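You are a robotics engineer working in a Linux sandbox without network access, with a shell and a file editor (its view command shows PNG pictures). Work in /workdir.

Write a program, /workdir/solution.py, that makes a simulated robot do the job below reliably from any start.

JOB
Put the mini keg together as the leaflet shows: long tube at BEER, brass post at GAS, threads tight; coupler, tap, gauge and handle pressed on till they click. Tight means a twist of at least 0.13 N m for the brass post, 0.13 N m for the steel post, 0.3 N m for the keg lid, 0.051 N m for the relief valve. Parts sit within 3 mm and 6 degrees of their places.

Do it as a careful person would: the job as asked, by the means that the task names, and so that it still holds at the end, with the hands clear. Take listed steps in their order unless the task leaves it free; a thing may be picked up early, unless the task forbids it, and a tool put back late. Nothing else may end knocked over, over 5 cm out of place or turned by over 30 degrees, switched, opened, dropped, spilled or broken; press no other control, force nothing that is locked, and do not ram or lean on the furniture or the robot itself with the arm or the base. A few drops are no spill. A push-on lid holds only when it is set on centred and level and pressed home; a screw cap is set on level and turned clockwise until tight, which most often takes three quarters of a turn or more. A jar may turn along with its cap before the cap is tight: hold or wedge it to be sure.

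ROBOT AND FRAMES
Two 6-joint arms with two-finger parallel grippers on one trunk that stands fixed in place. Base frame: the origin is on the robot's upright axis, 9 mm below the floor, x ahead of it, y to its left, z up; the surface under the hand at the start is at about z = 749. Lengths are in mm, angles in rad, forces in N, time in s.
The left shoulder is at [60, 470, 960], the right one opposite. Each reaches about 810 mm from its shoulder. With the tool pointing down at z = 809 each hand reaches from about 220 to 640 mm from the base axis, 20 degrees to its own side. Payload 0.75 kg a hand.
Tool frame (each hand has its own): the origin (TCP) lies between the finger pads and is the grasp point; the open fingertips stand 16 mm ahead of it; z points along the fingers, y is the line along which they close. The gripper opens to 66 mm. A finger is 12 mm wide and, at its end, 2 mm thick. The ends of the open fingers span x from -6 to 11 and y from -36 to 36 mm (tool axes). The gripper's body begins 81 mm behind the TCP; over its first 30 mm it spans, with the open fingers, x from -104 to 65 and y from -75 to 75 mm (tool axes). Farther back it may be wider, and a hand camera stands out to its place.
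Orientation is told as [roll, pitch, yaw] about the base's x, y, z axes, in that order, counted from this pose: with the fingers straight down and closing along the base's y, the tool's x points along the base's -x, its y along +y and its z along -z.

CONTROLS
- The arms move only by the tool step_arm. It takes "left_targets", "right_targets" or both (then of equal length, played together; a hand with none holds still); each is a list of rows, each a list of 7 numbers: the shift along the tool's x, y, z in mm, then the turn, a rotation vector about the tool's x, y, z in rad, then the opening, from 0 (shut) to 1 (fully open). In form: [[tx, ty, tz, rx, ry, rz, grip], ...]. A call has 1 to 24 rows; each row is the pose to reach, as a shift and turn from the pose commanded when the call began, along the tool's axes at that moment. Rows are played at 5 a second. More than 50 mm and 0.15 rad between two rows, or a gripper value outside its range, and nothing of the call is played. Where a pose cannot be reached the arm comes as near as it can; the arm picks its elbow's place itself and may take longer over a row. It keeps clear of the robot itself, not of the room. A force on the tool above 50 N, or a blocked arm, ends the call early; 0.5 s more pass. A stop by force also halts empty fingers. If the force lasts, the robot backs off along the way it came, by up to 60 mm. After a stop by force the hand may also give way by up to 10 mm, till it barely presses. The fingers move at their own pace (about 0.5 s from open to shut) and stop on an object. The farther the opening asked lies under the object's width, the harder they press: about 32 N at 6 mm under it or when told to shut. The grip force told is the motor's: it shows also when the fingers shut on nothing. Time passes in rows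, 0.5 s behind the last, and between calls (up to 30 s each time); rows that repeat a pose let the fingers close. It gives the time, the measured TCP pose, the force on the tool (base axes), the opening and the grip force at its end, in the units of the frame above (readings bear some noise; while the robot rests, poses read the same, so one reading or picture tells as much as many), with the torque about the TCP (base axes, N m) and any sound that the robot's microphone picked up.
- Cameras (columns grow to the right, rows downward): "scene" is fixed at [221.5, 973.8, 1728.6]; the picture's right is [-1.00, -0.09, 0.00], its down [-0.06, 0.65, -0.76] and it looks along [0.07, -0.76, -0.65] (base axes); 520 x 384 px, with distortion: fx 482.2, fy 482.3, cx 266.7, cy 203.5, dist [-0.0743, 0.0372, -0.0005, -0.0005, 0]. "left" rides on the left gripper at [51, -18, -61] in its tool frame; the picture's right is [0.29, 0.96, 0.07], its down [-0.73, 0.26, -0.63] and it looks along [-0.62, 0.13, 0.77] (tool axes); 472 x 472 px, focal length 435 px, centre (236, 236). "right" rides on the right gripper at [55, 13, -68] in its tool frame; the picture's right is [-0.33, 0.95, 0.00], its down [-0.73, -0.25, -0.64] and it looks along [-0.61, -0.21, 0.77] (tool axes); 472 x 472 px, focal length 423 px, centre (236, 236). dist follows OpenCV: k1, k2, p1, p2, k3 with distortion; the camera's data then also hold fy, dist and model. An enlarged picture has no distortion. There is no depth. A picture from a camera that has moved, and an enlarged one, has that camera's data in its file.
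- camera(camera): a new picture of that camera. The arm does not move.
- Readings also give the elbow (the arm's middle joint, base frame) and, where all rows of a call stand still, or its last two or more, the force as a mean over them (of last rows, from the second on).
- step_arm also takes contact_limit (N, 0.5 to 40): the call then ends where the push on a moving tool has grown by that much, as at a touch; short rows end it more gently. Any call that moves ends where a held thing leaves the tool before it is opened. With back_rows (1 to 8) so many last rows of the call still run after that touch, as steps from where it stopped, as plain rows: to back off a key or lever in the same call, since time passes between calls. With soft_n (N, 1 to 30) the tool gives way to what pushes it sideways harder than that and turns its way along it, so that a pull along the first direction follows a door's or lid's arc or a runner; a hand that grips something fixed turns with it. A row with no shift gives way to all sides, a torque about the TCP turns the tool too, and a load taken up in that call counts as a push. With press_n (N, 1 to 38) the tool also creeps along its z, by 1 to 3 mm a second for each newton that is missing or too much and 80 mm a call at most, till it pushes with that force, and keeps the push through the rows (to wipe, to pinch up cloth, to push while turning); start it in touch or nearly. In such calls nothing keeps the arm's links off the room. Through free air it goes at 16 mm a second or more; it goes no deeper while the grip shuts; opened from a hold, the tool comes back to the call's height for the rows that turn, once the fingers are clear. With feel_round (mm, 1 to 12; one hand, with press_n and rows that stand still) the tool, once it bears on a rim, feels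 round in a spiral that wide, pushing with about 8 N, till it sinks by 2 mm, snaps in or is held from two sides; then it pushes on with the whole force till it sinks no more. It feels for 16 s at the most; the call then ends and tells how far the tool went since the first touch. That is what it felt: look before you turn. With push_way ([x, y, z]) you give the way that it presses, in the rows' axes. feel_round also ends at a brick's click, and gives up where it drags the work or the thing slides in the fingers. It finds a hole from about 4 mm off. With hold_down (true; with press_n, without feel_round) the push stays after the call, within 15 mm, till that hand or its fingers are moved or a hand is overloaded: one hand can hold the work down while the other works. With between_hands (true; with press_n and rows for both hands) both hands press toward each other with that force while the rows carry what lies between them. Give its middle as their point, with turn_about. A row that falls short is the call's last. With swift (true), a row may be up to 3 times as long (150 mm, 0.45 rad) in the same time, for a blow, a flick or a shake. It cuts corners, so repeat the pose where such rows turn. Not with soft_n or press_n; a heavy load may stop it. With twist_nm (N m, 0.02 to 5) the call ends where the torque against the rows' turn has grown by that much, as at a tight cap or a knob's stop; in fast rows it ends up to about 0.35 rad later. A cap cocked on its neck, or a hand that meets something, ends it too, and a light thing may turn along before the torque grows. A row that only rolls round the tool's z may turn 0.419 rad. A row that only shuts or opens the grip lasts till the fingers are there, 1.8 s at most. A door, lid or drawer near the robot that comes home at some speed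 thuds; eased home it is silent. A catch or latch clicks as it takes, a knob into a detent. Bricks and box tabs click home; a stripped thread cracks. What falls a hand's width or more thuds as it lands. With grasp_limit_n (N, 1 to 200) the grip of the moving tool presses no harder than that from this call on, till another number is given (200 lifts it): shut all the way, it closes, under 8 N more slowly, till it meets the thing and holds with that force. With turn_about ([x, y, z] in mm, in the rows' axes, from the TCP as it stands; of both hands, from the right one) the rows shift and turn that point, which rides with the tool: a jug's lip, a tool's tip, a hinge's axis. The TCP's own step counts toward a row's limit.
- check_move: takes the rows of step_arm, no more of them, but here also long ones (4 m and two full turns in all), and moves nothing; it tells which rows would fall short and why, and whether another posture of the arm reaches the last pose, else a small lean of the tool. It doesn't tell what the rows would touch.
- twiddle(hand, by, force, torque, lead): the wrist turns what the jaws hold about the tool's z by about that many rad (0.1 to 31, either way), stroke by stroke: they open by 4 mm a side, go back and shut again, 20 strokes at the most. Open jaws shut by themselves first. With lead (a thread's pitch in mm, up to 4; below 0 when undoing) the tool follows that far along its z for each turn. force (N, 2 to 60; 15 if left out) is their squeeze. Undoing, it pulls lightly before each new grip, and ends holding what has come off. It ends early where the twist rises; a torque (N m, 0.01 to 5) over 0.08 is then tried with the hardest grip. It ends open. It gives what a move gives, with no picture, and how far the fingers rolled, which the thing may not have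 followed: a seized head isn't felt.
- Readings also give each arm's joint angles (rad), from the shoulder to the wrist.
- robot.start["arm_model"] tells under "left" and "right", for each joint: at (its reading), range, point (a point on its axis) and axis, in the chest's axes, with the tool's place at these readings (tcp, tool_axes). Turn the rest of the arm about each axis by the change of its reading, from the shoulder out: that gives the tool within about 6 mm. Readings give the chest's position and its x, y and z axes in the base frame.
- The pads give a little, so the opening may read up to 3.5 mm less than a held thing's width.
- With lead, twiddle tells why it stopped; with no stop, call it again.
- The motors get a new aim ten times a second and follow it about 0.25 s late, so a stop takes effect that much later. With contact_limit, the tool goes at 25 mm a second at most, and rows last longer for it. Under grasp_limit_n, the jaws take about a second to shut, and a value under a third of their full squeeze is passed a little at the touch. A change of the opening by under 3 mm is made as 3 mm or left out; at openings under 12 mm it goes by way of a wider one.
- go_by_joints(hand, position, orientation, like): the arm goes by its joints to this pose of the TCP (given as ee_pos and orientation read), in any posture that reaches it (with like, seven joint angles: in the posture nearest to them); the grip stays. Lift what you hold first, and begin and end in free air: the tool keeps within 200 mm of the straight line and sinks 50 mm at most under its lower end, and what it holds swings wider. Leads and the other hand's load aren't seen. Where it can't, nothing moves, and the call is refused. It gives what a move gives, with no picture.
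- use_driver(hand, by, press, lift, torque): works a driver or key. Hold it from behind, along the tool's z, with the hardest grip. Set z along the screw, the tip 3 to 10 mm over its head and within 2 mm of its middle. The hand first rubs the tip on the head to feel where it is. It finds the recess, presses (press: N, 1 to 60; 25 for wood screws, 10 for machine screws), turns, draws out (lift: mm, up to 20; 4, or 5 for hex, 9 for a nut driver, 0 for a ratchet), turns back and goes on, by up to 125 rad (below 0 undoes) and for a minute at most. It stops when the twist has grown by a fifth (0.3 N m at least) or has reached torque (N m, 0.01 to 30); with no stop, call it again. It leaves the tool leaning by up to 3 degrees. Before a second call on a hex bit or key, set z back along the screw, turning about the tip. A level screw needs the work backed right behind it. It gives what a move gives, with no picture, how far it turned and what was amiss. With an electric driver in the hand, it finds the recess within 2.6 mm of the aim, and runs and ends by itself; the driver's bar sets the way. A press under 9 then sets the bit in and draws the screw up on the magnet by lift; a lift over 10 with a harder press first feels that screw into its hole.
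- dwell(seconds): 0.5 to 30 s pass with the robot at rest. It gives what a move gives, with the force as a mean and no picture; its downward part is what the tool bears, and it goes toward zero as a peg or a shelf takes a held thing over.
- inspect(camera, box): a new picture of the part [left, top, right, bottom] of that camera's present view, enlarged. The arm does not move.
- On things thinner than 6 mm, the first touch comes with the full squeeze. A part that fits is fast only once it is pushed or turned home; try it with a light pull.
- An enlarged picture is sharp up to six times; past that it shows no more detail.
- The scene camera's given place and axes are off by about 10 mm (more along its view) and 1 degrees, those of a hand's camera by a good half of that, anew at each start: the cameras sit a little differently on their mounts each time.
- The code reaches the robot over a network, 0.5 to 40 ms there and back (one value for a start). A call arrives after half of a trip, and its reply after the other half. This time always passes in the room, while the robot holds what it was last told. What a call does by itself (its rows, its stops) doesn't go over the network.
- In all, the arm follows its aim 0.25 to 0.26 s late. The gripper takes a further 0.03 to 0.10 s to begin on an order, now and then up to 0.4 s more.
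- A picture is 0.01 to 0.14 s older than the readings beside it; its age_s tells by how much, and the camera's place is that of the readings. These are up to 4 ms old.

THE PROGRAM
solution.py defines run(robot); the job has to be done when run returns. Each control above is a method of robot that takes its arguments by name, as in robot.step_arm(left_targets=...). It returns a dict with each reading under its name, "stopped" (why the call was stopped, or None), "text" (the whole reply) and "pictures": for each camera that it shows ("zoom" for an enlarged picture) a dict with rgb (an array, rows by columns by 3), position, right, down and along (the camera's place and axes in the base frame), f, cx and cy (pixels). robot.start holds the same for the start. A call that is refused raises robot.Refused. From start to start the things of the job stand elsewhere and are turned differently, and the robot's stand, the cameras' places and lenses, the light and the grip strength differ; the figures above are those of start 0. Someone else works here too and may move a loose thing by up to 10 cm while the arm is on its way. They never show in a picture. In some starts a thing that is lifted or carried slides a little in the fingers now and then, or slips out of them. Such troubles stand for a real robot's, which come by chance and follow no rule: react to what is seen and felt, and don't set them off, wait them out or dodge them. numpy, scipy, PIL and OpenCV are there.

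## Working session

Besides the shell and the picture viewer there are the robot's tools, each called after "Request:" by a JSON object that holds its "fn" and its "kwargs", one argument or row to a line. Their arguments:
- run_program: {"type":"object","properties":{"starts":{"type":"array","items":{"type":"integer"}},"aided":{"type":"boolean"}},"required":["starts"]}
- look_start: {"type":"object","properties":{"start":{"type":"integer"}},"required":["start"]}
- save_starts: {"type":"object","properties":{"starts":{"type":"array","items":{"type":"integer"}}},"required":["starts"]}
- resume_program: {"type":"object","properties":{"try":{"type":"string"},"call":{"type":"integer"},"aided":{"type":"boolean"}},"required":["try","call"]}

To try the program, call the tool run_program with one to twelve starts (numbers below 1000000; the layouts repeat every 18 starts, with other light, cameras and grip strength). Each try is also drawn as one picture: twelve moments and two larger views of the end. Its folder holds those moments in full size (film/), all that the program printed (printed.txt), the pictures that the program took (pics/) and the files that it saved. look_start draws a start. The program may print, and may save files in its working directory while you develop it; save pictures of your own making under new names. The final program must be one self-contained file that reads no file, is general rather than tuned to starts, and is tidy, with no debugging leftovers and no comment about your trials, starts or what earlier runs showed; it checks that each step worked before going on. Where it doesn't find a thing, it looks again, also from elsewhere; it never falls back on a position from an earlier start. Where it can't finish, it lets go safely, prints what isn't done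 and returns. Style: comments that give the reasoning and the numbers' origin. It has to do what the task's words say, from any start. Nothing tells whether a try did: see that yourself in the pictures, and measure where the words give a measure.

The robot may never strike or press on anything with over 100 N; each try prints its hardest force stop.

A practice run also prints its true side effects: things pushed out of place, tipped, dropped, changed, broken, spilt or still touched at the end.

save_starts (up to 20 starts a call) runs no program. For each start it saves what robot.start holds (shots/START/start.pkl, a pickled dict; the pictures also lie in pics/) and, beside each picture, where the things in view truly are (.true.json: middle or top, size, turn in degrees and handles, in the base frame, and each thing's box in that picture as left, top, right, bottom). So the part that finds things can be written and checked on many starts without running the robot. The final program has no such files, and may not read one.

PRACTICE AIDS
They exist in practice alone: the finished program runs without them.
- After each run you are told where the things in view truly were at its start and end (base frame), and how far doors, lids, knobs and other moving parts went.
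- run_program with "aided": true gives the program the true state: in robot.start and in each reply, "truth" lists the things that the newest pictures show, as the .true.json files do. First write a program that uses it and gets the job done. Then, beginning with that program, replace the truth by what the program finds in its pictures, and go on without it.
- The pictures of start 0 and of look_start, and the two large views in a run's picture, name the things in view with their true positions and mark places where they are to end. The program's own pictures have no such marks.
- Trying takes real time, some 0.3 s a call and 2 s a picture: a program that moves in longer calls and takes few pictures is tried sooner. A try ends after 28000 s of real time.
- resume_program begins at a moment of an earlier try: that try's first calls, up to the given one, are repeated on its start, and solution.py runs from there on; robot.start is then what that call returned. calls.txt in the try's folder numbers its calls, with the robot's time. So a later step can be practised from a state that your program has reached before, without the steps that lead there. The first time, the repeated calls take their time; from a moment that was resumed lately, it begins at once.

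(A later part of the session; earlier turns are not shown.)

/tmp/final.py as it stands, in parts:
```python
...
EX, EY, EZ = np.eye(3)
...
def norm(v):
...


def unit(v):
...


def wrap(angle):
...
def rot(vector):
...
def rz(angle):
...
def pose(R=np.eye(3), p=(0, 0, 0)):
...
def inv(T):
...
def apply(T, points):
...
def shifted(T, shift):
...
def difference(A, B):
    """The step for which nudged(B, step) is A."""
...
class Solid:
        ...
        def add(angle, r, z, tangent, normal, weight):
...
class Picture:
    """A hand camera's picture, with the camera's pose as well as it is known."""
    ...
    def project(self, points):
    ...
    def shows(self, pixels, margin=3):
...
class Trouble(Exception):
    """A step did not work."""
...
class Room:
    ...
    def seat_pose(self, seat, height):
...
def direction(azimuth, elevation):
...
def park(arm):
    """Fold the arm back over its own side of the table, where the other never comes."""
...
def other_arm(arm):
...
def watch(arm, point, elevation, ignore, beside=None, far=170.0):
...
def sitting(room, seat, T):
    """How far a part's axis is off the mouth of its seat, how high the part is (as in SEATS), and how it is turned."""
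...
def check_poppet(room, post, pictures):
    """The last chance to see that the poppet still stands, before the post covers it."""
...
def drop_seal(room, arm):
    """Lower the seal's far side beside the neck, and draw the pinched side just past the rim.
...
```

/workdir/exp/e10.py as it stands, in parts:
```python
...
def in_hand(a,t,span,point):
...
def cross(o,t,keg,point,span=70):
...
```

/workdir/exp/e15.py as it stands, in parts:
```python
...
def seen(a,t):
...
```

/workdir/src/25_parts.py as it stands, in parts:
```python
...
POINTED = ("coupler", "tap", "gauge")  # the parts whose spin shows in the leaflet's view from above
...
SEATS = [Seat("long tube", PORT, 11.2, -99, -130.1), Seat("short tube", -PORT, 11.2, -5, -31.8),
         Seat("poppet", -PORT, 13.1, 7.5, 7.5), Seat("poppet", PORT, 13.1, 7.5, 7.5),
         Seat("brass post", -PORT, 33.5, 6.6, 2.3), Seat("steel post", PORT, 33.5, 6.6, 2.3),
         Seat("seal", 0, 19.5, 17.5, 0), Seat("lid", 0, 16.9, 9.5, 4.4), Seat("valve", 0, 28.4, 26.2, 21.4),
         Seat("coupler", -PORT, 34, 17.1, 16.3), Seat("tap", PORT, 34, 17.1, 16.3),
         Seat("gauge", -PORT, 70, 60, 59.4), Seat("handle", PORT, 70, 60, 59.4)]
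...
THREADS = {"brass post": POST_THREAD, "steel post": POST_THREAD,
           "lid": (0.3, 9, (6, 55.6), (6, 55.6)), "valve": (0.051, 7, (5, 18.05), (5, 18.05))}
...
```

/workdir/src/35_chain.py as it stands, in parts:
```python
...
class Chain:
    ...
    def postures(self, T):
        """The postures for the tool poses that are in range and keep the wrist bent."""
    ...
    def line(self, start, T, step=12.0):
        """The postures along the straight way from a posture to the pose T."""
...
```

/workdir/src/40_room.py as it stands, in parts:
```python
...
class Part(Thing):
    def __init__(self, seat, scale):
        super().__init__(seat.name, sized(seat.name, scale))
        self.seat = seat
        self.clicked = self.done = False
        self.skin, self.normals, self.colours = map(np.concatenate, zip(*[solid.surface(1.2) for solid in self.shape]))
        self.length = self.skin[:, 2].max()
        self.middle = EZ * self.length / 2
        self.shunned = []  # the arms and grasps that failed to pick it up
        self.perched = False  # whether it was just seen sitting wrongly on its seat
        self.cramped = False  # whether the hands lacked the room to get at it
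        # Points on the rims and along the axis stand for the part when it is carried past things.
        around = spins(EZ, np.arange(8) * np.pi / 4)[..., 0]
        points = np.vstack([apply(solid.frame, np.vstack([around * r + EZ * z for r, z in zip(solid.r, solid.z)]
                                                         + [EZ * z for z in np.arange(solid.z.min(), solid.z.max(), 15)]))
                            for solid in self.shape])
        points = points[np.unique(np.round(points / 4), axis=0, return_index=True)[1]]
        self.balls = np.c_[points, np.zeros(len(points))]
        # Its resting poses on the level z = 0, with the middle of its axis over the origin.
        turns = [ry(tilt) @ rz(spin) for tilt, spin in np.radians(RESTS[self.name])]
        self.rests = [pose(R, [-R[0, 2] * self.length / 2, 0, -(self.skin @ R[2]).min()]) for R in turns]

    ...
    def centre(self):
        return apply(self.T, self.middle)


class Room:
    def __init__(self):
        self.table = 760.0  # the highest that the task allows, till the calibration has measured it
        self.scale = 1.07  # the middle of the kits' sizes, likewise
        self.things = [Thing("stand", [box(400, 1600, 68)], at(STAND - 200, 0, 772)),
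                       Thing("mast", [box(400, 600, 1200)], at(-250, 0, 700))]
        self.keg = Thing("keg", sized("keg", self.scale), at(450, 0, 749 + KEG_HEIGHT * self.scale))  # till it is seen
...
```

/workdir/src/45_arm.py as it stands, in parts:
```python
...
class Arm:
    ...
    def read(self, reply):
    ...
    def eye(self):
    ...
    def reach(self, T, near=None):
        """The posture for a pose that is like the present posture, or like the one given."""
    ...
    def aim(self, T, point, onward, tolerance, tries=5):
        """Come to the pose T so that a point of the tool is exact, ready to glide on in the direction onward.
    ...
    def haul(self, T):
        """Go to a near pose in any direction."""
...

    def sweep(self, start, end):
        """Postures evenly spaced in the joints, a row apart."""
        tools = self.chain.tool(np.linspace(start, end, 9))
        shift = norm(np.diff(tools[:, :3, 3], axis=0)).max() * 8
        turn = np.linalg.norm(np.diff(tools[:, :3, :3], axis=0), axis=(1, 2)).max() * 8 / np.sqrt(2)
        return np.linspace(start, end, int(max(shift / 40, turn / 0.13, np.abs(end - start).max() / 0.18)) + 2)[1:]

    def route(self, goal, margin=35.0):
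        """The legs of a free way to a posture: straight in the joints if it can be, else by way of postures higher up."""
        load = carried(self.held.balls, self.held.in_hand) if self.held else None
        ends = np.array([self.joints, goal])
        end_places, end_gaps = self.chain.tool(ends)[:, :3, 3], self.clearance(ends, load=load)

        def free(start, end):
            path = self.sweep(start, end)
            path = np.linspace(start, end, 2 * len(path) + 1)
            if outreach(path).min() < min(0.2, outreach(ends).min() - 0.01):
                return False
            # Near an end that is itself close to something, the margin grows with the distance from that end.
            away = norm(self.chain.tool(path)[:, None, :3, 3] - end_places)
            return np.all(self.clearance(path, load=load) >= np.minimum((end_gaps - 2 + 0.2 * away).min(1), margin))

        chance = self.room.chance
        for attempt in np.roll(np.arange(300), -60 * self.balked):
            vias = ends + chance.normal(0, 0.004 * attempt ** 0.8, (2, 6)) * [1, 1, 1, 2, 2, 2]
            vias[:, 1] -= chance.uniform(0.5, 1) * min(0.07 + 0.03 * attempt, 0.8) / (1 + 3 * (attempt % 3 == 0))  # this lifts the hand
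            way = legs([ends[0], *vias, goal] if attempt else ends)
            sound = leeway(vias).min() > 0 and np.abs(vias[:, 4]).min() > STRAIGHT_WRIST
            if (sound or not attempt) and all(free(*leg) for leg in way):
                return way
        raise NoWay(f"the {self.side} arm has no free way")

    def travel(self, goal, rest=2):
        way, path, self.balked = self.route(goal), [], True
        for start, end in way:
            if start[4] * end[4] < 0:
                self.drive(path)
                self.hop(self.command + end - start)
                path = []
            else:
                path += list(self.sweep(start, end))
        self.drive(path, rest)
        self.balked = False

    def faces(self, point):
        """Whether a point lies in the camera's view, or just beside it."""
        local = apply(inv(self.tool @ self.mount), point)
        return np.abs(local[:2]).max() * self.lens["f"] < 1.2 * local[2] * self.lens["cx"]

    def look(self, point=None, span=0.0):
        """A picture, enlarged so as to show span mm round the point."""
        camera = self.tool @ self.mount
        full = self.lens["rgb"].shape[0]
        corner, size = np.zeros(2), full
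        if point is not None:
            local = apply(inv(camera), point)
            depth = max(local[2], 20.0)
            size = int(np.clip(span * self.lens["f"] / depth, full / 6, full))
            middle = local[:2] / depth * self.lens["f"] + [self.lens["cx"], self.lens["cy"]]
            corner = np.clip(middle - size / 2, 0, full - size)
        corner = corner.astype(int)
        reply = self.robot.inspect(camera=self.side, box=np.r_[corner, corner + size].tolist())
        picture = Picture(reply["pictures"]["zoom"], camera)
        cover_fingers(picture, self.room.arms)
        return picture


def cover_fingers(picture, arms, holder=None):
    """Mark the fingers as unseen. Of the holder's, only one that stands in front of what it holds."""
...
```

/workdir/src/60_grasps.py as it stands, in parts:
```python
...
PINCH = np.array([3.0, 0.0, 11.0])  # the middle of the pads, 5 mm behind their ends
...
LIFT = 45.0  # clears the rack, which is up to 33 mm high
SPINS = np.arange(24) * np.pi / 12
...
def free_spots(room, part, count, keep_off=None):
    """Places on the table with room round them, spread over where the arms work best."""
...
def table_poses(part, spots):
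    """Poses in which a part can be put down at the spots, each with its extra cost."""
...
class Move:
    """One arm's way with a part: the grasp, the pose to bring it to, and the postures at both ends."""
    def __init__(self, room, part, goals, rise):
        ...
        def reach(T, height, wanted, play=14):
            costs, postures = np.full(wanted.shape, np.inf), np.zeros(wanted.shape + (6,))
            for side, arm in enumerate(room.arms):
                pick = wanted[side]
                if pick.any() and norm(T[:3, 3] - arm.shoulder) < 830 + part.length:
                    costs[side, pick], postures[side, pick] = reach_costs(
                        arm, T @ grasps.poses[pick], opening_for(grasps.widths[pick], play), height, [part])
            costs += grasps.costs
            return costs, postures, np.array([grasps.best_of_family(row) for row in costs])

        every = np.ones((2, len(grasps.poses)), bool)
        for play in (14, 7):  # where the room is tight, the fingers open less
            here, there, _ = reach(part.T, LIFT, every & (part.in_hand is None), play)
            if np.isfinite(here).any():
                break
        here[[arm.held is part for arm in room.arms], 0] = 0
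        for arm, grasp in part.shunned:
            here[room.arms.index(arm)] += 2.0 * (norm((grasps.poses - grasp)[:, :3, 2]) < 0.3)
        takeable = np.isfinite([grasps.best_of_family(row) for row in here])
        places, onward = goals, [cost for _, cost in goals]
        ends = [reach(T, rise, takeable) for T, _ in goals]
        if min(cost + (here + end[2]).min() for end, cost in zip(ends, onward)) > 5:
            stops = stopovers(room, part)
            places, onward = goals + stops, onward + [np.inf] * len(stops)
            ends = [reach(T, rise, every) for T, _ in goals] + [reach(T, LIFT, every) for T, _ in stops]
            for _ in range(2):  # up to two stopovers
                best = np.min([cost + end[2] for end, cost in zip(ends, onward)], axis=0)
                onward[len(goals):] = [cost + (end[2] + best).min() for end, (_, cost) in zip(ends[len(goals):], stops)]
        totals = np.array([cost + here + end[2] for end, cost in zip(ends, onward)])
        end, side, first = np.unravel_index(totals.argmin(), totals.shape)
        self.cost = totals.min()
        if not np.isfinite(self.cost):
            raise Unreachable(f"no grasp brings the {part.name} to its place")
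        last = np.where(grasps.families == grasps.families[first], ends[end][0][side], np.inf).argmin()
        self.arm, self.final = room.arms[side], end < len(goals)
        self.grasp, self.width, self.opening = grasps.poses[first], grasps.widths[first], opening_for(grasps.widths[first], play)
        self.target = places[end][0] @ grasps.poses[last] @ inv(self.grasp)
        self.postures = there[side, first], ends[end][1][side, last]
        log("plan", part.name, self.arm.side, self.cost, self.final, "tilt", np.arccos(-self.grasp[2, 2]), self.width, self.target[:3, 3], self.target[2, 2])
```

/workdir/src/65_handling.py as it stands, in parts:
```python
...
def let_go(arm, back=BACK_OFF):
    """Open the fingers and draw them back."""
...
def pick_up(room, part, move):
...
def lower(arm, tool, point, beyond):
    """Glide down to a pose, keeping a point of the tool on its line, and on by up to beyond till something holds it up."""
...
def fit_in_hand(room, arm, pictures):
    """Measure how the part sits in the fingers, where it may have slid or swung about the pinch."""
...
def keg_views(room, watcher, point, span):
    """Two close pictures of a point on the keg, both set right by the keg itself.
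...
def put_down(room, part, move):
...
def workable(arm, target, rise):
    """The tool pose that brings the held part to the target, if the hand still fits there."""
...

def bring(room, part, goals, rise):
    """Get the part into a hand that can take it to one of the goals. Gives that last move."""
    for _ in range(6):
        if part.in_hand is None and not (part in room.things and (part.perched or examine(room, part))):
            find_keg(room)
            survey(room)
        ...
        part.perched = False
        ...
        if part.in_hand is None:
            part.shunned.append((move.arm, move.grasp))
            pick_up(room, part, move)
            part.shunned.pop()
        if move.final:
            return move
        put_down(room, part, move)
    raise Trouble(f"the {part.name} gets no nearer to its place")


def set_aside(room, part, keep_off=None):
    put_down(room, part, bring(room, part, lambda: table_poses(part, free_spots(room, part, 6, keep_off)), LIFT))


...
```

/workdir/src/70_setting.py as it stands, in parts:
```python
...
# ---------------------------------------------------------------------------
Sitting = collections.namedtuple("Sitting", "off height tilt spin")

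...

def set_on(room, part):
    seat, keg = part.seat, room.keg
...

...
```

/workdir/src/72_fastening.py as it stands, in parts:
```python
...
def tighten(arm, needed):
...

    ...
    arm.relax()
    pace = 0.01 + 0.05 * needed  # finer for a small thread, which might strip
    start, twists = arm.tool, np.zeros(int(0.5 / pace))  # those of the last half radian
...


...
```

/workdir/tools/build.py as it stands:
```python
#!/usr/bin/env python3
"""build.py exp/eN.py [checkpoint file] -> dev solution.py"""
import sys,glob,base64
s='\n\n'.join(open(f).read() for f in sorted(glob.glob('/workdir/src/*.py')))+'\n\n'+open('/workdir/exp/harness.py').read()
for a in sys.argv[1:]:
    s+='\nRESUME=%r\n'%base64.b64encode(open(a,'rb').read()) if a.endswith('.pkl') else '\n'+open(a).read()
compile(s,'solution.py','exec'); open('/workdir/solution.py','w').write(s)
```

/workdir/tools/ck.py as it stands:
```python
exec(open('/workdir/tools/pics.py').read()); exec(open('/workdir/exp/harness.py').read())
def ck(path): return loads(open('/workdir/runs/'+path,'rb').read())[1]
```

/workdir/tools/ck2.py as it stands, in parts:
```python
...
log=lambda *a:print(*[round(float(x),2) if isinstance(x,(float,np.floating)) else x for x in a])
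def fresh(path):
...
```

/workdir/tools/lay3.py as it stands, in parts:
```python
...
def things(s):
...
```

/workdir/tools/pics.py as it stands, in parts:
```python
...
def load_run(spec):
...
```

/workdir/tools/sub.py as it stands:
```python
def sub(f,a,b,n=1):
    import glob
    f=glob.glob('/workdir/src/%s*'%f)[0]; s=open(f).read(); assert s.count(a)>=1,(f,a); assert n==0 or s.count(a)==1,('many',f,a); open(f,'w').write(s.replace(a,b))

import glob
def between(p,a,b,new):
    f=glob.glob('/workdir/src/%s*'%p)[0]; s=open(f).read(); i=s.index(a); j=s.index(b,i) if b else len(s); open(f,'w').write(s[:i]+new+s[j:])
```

```bash
cd /workdir && cat > /tmp/e.py <<'E'
exec(open('tools/sub.py').read())
between('45','    def faces','    def look','''    def faces(self, point):
        """Whether a point lies in the camera's view, or just beside it, and not deep behind a finger."""
        view = Picture(self.lens, self.tool @ self.mount)
        cover_fingers(view, [self])
        around = np.clip(view.project(point + 6 * np.vstack([np.eye(3), -np.eye(3)])), 4, view.size - 5)
        return np.all(np.abs(view.project(point) - view.centre) < 1.2 * view.centre) and view.shows(around).sum() > 1

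''')
sub('45','''    def sweep(self, start, end):
        """Postures evenly spaced in the joints, a row apart."""''','''    def sweep(self, start, end, pace=1.0):
        """Postures evenly spaced in the joints, a row apart."""''')
sub('45','np.abs(end - start).max() / 0.18)) + 2)[1:]','np.abs(end - start).max() / 0.18) / pace) + 2)[1:]')
sub('45','def route(self, goal, margin=35.0):','def route(self, goal, margin):')
sub('45','''        way, path, self.balked = self.route(goal), [], True
''','''        try:
            way, pace = self.route(goal, 35), 1.0
        except NoWay:  # a narrow way is gone slowly, so that the arm cuts no corners
            way, pace = self.route(goal, 20), 0.35
        path, self.balked = [], True
''')
sub('45','path += list(self.sweep(start, end))','path += list(self.sweep(start, end, pace))')
sub('40','''        self.shunned = []  # the arms and grasps that failed to pick it up
''','''        self.shunned = []  # the arms and tool poses that failed with it
''')
sub('40','''        return apply(self.T, self.middle)
''','''        return apply(self.T, self.middle)

    @contextlib.contextmanager
    def trying(self, arm, tool):
        """Shun a tool pose from now on, unless what is tried in it works."""
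        self.shunned.append((arm, tool))
        yield
        self.shunned.pop()
''')
sub('60','''            costs += grasps.costs
''','''                # A pose that has failed once is dear; one that has failed twice is barred.
                failures = sum(norm((T @ grasps.poses - tool).reshape(-1, 16) / np.tile([1, 1, 1, 80], 4)) < 0.6
                               for other, tool in part.shunned if other is arm)
                costs[side] += grasps.costs + np.where(failures > 1, np.inf, 3.0 * failures)
''')
sub('60','''        for arm, grasp in part.shunned:
            here[room.arms.index(arm)] += 2.0 * (norm((grasps.poses - grasp)[:, :3, 2]) < 0.3)
''','')
sub('60','''        if not np.isfinite(self.cost):
''','''        if not np.isfinite(self.cost):
            part.shunned.clear()
''')
sub('65','''            part.shunned.append((move.arm, move.grasp))
            pick_up(room, part, move)
            part.shunned.pop()
        if move.final:
            return move
        put_down(room, part, move)
''','''            with part.trying(move.arm, part.T @ move.grasp):
                pick_up(room, part, move)
        with part.trying(move.arm, move.target @ move.grasp):
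            (deliver if move.final else put_down)(room, part, move)
        if move.final:
            return
''')
sub('65','''def bring(room, part, goals, rise):
    """Get the part into a hand that can take it to one of the goals. Gives that last move."""''','''def bring(room, part, goals, rise, deliver):
    """Get the part into a hand that can take it to one of the goals, and deliver it there."""''')
sub('65','''    put_down(room, part, bring(room, part, lambda: table_poses(part, free_spots(room, part, 6, keep_off)), LIFT))''','''    bring(room, part, lambda: table_poses(part, free_spots(room, part, 6, keep_off)), LIFT, put_down)''')
between('70','def set_on',None,'''def guide_on(room, part, move):
    """Bring a held part over its seat, measure and correct till it is in line, lower it and let it go."""
    seat, keg = part.seat, room.keg
    depth = (seat.entry - seat.loose) * room.scale
    slack = 10 if "tube" in seat.name else min(2.5, seat.entry - seat.loose)  # how far it may drop when it is let go
    play = 0.7 if "tube" in seat.name else 1.0 if seat.name == "seal" else 0.45  # how far off its seat's axis it goes on
    hover = 7 if seat.name == "long tube" else 3  # any lower, the port's hole would be taken for that tube's end
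    arm, watcher = move.arm, other_arm(move.arm)
    target, sits = inv(keg.T) @ move.target, None
    if seat.name == "seal":  # its far side goes over the neck first
        target = target @ pose(rot(0.1 * unit(np.cross(apply(move.grasp, PINCH), EZ))))
    for attempt in range(14):
        tool, origin = keg.T @ target @ inv(part.in_hand), part.in_hand[:3, 3]
        mouth = room.seat_pose(seat, seat.entry)[:3, 3]
        if sits and sits.height < seat.entry + 0.5:  # it is held up on the way in
            arm.line(shifted(arm.tool, EZ * ((seat.entry - sits.height) * room.scale + 12)), 6, 1)
        elif not sits or norm(difference(tool, arm.tool)[3:]) > 0.12:  # it is not there yet, or has swung in the fingers
            park(watcher)
            arm.travel(arm.reach(shifted(tool, EZ * (depth + HEADROOM)), move.postures[1]))
            watch(watcher, mouth + 5 * EZ, 0.4, [part, keg], (arm.eye - mouth) * [1, 1, 0])
        elif sits.off > play + 0.07 * attempt or sits.height > seat.entry + hover + 3:
            arm.aim(shifted(workable(arm, keg.T @ target, depth), EZ * (depth + hover)), origin, -EZ, 0.4)
        elif seat.name == "seal":
            drop_seal(room, arm)
            break
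        else:
            for _ in range(4):  # where it meets a rim, it is lifted a little and tried again: the hand's scatter searches
                short = lower(arm, tool, origin, 1 if seat.name in THREADS or seat.name == "poppet" else 0)
                if short < slack:
                    break
                arm.haul(shifted(tool, EZ * (short + 8)))
        pictures = keg_views(room, watcher, mouth + 10 * EZ, 70 + 2 * part.shape[0].r.max())
        fit_in_hand(room, arm, pictures)
        sits = sitting(room, seat, part.T)
        log("  sits", np.array(sits))
        if "post" in part.name and sits.height > seat.entry:
            check_poppet(room, part, pictures)
        if sits.height < seat.loose + slack and sits.off < max(slack, 2.5) and sits.tilt < 0.25 and seat.name != "seal":
            break
    else:
        raise Trouble(f"the {part.name} does not go on")
    room.fitted.append(part)
    let_go(arm)


def set_on(room, part):
    seat = part.seat
    turns = wrap(SPINS) if part.name in POINTED else [0]  # one that goes on turned is set right afterwards

    def goals():
        return [(room.seat_pose(seat, seat.loose) @ pose(rz(turn)), 0.3 * abs(turn) + 0.5 * (abs(turn) > 0.1)) for turn in turns]

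    bring(room, part, goals, (seat.entry - seat.loose) * room.scale + HEADROOM, guide_on)
''')
sub('70','''Sitting = collections''','''HEADROOM = 18.0  # how high over its seat's mouth a part arrives
Sitting = collections''')
sub('72','pace = 0.01 + 0.05 * needed','pace = 0.008 + 0.04 * needed')
E
python3 /tmp/e.py
cat > /tmp/a.py <<'E'
exec(open('tools/ck2.py').read())
import collections
R=collections.defaultdict(list)
for s in (62,63,64,65,67,68):
    run='051_start%d'%s; room=fresh(run+'/ck_found.pkl'); d,C,looks,F=load_run('051:%d'%s); name=None; seen=set()
    for l in open('runs/'+run+'/log.txt'):
        if '=====' in l: name=l.split('===== ')[1].strip()
        if ' plan ' in l: side='left' if ' left ' in l else 'right'
        if ' sits ' in l and name not in seen:
            seen.add(name); n=int(l.split()[0][1:]); r=[c[3] for k,c in sorted(C.items()) if k<=n and 'left_ee_pos' in c[3]][-1]
            arm=next(a for a in room.arms if a.side==side); arm.read(r); room.keg.T=next(T for nm,T,h in looks[n]['things'] if nm=='keg')
            seat=next(x for x in SEATS if x.name==name); pt=room.seat_pose(seat,seat.entry)[:3,3]+10*EZ
            local=apply(inv(arm.tool@arm.mount),pt); old=np.abs(local[:2]).max()*arm.lens['f']<1.2*local[2]*arm.lens['cx']
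            R[name].append('%d%d'%(old,arm.faces(pt)))
for k,v in R.items(): print(k,v)
E
python3 /tmp/a.py
```

```text
long tube ['10', '10', '10', '10', '10', '11']
short tube ['11', '10', '10', '10', '10', '11']
poppet ['11', '10', '11', '11', '11', '11']
brass post ['11', '11', '11', '11', '11', '11']
steel post ['11', '11', '11', '11', '11', '11']
seal ['11', '11', '11', '11', '11', '11']
lid ['11', '11', '11', '11', '11', '11']
valve ['11', '11', '11', '11', '11', '11']
coupler ['11', '11', '11', '11', '11', '11']
tap ['11', '11', '11', '11', '11']
gauge ['11', '11', '11', '11', '11']
handle ['11', '11', '11', '11', '11']
```

```bash
cd /workdir && sed -i "s/R\[name\].append('%d%d'%(old,arm.faces(pt)))/view=Picture(arm.lens,arm.tool@arm.mount); cover_fingers(view,[arm]); R[name].append(''.join(str(view.shows(np.clip(view.project(pt+k*np.vstack([np.eye(3),-np.eye(3)])),4,view.size-5)).sum()) for k in (6,10,14)))/" /tmp/a.py && python3 /tmp/a.py | head -3; for s in 62 63 64 65 66 67 68 70 71 72 73; do python3 - <<E
t=open('/workdir/runs/051_start$s/log.txt').read()
for n in ('long','short'):
    b=t.split('===== %s tube'%n)[1].split('CHECKPOINT')[0]; print($s,n,b.count(' sits '),b.count('second view'),b.count(' lower '),end=' | ')
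E
done
```

```text
long tube ['000', '000', '000', '000', '000', '444']
short tube ['666', '010', '111', '101', '010', '666']
poppet ['222', '122', '466', '533', '333', '644']
62 long 5 0 11 | 62 short 3 0 5 | 63 long 10 0 10 | 63 short 3 0 4 | 64 long 3 0 10 | 64 short 3 0 4 | 65 long 17 0 11 | 65 short 3 0 4 | 66 long 3 0 10 | 66 short 3 0 4 | 67 long 28 0 10 | 67 short 3 0 4 | 68 long 3 0 11 | 68 short 3 0 4 | 70 long 3 0 10 | 70 short 3 0 4 | 71 long 3 0 18 | 71 short 4 0 4 | 72 long 3 0 10 | 72 short 3 0 3 | 73 long 4 0 10 | 73 short 3 0 4 | 
```

```bash
cd /workdir && sed -i 's/point + 6 \* np.vstack/point + 10 * np.vstack/; s/view.shows(around).sum() > 1/view.shows(around).any()/' src/45* && cat > tools/plan9.py <<'E'
exec(open('/workdir/tools/ck2.py').read())
import sys
for s in sys.argv[2:]:
    room=fresh('%s_start%s/ck_keg.pkl'%(sys.argv[1],s)); out=[]
    log=lambda *a:None
    for part in room.parts:
        seat=part.seat; turns = wrap(SPINS) if part.name in POINTED else [0]
        over = room.seat_pose(seat, seat.loose)
        try:
            if part not in room.things: room.things.append(part); raise KeyError
            m=Move(room,part,[(over @ pose(rz(turn)), 0.3 * abs(turn) + 0.5 * (abs(turn) > 0.1)) for turn in turns],(seat.entry-seat.loose)*room.scale+18); out.append('%s %s%.1f%s'%(part.name[:3],m.arm.side[0],m.cost,'' if m.final else '*'))
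        except Trouble: out.append(part.name+' NONE')
        except KeyError: pass
        part.T=room.seat_pose(seat,seat.home); room.fitted.append(part)
    print(s,' | '.join(out))
E
(python3 tools/plan9.py 051 62 63 64 65 66 > /tmp/p1 &  python3 tools/plan9.py 051 67 68 70 71 72 73 > /tmp/p2; wait); cat /tmp/p1 /tmp/p2; for s in 62 63 64 65 66 67 68 70 71 72 73; do echo -n "$s "; awk '/=====/{f=1} f&&/ plan /{for(i=1;i<=NF;i++) if($i=="left"||$i=="right") printf "%s %s%.1f%s | ", substr($4,1,3), substr($i,1,1), $(i+1), ($(i+2)=="True"?"":"*"); f=0}' runs/051_start$s/log.txt; echo; done
```

```text
62 lon l1.7 | sho l4.5 | pop l1.9 | pop l2.0 | bra l1.9 | ste l2.1 | sea r2.1 | lid l2.8 | val l2.0 | cou r3.1 | tap r2.5 | gau r3.9 | han r1.7
63 lon l1.7 | sho l2.7 | pop l1.8 | pop l2.1 | bra l1.8 | ste l1.9 | sea r1.9 | lid l2.6 | val l2.1 | cou l3.7 | tap r2.3 | gau r3.6 | han r1.8
64 lon l1.6 | sho l2.0 | pop l1.6 | pop l1.8 | bra l1.4 | ste l2.4 | sea r2.8 | lid l2.3 | val l2.0 | cou r3.0 | tap r1.9 | gau r3.9 | han r1.7
65 lon l2.1 | sho l1.7 | pop l2.2 | pop l2.4 | bra l1.7 | ste l1.9 | sea r2.4 | lid l2.8 | val l2.0 | cou r2.9 | tap r2.1 | gau r4.0 | han r1.7
66 lon l1.6 | sho l2.2 | pop l2.0 | pop l1.9 | bra l2.2 | ste l2.2 | sea r2.0 | lid l2.8 | val l2.2 | cou l7.1* | tap r2.6 | gau r3.6 | han r1.7
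67 lon l1.8 | sho l2.1 | pop l1.9 | pop l2.1 | bra l2.0 | ste l2.0 | sea r2.2 | lid l2.5 | val l2.0 | cou r4.1 | tap r1.7 | gau r3.6 | han r2.1
68 lon l1.5 | sho l4.2 | pop l2.1 | pop l1.7 | bra l5.4* | ste l1.8 | sea r2.4 | lid l2.7 | val l2.1 | cou r2.8 | tap r2.5 | gau r2.6 | han r5.5*
70 lon l1.5 | sho l2.5 | pop l1.8 | pop l1.7 | bra l1.9 | ste l1.8 | sea r2.1 | lid l2.3 | val r2.1 | cou r2.7 | tap r3.4 | gau r2.6 | han r1.8
71 lon l1.7 | sho l1.8 | pop l1.6 | pop l1.9 | bra l1.4 | ste l1.7 | sea r2.2 | lid l4.2 | val l10.0* | cou r3.5 | tap r1.7 | gau r10.3* | han r1.8
72 lon l1.8 | sho l3.5 | pop l2.2 | pop l2.3 | bra l2.3 | ste l3.4 | sea r2.0 | lid l3.4 | val l2.2 | cou r2.8 | tap r2.4 | gau r2.4 | han r1.7
73 lon l2.0 | sho l3.2 | pop r2.7 | pop r2.0 | bra l2.1 | ste l5.3* | sea r1.9 | lid l3.2 | val l2.5 | cou r2.5 | tap r1.9 | gau r2.4 | han r2.2
62 lon l1.7 | sho l4.6 | pop l1.9 | pop l1.9 | bra l2.1 | ste l1.9 | sea r2.0 | lid l2.7 | val l1.9 | cou r3.0 | tap r2.5 | gau r3.9 | han r1.7 | 
63 lon l1.7 | sho l2.8 | pop l1.8 | pop l2.0 | bra l1.8 | ste l1.9 | sea r2.0 | lid l2.6 | val l2.0 | cou l3.1 | tap r2.3 | gau r3.4 | han r1.8 | 
64 lon l1.6 | sho l2.0 | pop l1.5 | pop l1.8 | bra l1.4 | ste l2.3 | sea r2.8 | lid l2.3 | val l1.9 | cou r3.0 | tap r1.8 | gau r3.9 | han r1.6 | 
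65 lon l2.1 | sho l1.6 | pop l2.2 | pop l2.3 | bra l1.8 | ste l1.9 | sea r2.5 | lid l2.7 | val l2.0 | cou r2.5 | 
66 lon l1.6 | sho l2.1 | pop l1.9 | pop l1.9 | bra l2.2 | ste l2.0 | sea r2.0 | lid l2.7 | val l2.1 | cou l6.6* | tap r2.6 | gau r3.9 | han r1.7 | 
67 lon l1.8 | sho l1.9 | pop l1.9 | pop l2.0 | bra l1.9 | ste l2.1 | sea r2.2 | lid l2.3 | val l2.0 | cou r3.8 | tap r1.7 | gau r3.7 | han r2.1 | 
68 lon l1.5 | sho l4.2 | pop l2.1 | pop l1.7 | bra l5.1* | ste l1.7 | sea r2.4 | lid l2.7 | val l2.1 | cou r2.7 | tap r2.5 | gau r2.7 | han r5.4 | 
70 lon l1.5 | sho l2.4 | pop l1.9 | pop l1.7 | bra l1.9 | ste l1.9 | sea r2.2 | lid l2.4 | val r2.0 | cou r2.8 | tap r3.5 | gau r2.6 | han r1.8 | 
71 lon l1.6 | sho l1.8 | pop l1.5 | pop l1.9 | bra l1.4 | ste l1.8 | sea r2.2 | lid l3.8 | val l9.7* | cou r3.4 | tap r1.8 | gau r10.2* | han r1.6 | 
72 lon l1.8 | sho l3.5 | pop l2.2 | pop l2.3 | bra l2.0 | ste l2.9 | sea r2.1 | lid l3.5 | val l2.1 | cou r2.7 | tap r2.3 | gau r2.4 | han r1.8 | 
73 lon l2.0 | sho l3.1 | pop r2.5 | pop r2.1 | bra l1.9 | ste l4.7* | sea r1.9 | lid l3.3 | val l2.4 | cou r2.5 | tap r1.9 | gau r2.4 | han r2.2 | 
```

```bash
cd /workdir && f=$(grep -l "handle does not go on" runs/04[47]_start*/log.txt); echo $f; for x in $f; do awk '/===== handle/{f=1} f' $x | grep "plan \|TROUBLE\|sits\|lower\|second" | awk '/lower/{l=$0; next} {if(l){split(l,a,/[][]/); printf "L[%s] ", a[2]; l=""}; $2=""; printf "%s ; ", $0}' | sed 's/sits //g; s/  */ /g' | cut -c1-1500; grep "TRUTH tap\|TRUTH steel\|TRUTH handle" $x; done; tools/L 051 62 660 700 | grep -v " aim \| keg " | cut -c1-140
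```

```text
runs/047_start49/log.txt
#1331 plan handle right 2.098 True tilt 1.571 20.487 [342.154 -86.206 944.075] 1.0 ; #1346 [ 3.276 89.696 0.024 -2.877] ; #1354 [ 1.814 72.331 0.006 -2.879] ; #1362 [ 0.222 72.998 0.003 -2.881] ; L[0.518 0.517 9.493] #1378 [ 1.072 75.638 0.003 -2.886] ; #1384 [ 0.289 73.377 0.003 -2.879] ; L[0.752 0.219 9.291] #1400 [ 0.811 75.996 0.006 -2.88 ] ; L[0.237 0.193 8.554] #1416 [ 0.854 75.738 0.005 -2.878] ; L[ 1.32 0.594 10.628] #1431 [ 0.291 78.878 0.006 -2.882] ; #1437 [ 0.357 73.544 0.001 -2.88 ] ; L[1.612 0.748 9.172] #1453 [ 0.708 75.165 0.011 -2.884] ; L[-0.486 -0.115 8.194] #1469 [ 2.426 74.916 0.009 -2.875] ; #1479 [ 0.262 73.191 0.002 -2.878] ; L[0.356 0.338 9.347] #1495 [ 0.563 75.101 0.014 -2.877] ; L[-0.337 0.458 8.059] #1511 [ 0.987 74.099 0.008 -2.878] ; #1511 TROUBLE the handle does not go on ; #1515 plan handle right 0.606 True tilt 1.586 19.2 [342.174 -86.234 944.075] 1.0 ; #1523 [ 2.153 88.03 0.006 -2.88 ] ; #1529 [ 0.072 73.713 0.006 -2.874] ; L[0.011 0.278 0.917] #1538 [ 0.305 60.348 0.01 -2.883] ; 
#756 1087 TRUTH steel post [([344.0, -82.0, 902.0], -137.0, 0, [886.0, 918.0])]
#1230 1668 TRUTH tap [([328.0, -84.0, 926.0], -85.0, 0, [900.0, 953.0])]
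#1575 1992 TRUTH handle [([344.0, -82.0, 975.0], -49.0, 0, [943.0, 1006.0])]
#660 TRUTH brass post [([214.0, -102.0, 898.0], -153.0, 0, [882.0, 914.0])]
#661 CHECKPOINT p4 661
#661 ===== steel post
#661 stand [290. -80. 878.88] 0.0 0.29 0.71 []
#667 examine steel post 0.59 [0.51 0.60 0.97] [0.39 -0.47 -0.36] [-0.99 -0.02 0.02]
#667 plan steel post left 1.90 True tilt 1.57 18.64 [346.87 -66.32 885.61] 1.0
#669 relook 0.71 162.98 [0.10 0.63 -0.36 -0.00 -0.01 0.01]
#672 in [-1.28 0.39 0.28]
#674 squeeze steel post 17.6 18.64 [0.73 0.65 -0.04]
#682 in hand 0.66 306.90 0.99 [0.92 0.57 -1.44 0.01 -0.02 0.00] [62.19 -0.56 50.09]
#682 sits [0.47 50.09 0.03 -2.06]
#682 on seat poppet 0.0 0 0.34 [0.63 7.35 0.00 -0.51]
#682 TROUBLE the poppet is not seen on its tube 
#686 plan steel post left 1.85 True tilt 1.59 17.6 [541.07 350. 743.27] 0.0
#688 in hand 0.74 160.33 0.99 [0.10 0.47 -0.79 -0.00 0.00 0.01] [353.06 348.23 -104.09]
#691 lower [-1.11 0.23 2.57] 3.16 [-0.3 0.1 1.8]
#692 lower [1.30 -0.32 0.77] 0.0 [-4.6 1.6 3.3]
#693 lower [1.57 -0.72 -0.87] -2.0 [1.8 -0.3 12.2]
```

```bash
cd /workdir && cat > /tmp/e.py <<'E'
exec(open('tools/sub.py').read())
sub('70','''            for _ in range(4):  # where it meets a rim, it is lifted a little and tried again: the hand's scatter searches
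                short = lower(arm, tool, origin, 1 if seat.name in THREADS or seat.name == "poppet" else 0)
                if short < slack:
                    break
                arm.haul(shifted(tool, EZ * (short + 8)))
''','''            tried = tool
            for aside in (0, 0.7, 0.7, 0):  # where it meets a rim, it is lifted and tried again, and then a little to one side
                short = lower(arm, tried, origin, 1 if seat.name in THREADS or seat.name == "poppet" else 0)
                if short < slack:
                    break
                tried = shifted(tool, aside * direction(room.chance.uniform(0, 2 * np.pi), 0))
                arm.haul(shifted(tried, EZ * (short + 8)))
''')
E
python3 /tmp/e.py; printf 'TRIES=8\n' > /tmp/o.py && python3 tools/build.py exp/job.py /tmp/o.py
```

```text
(no output)
```

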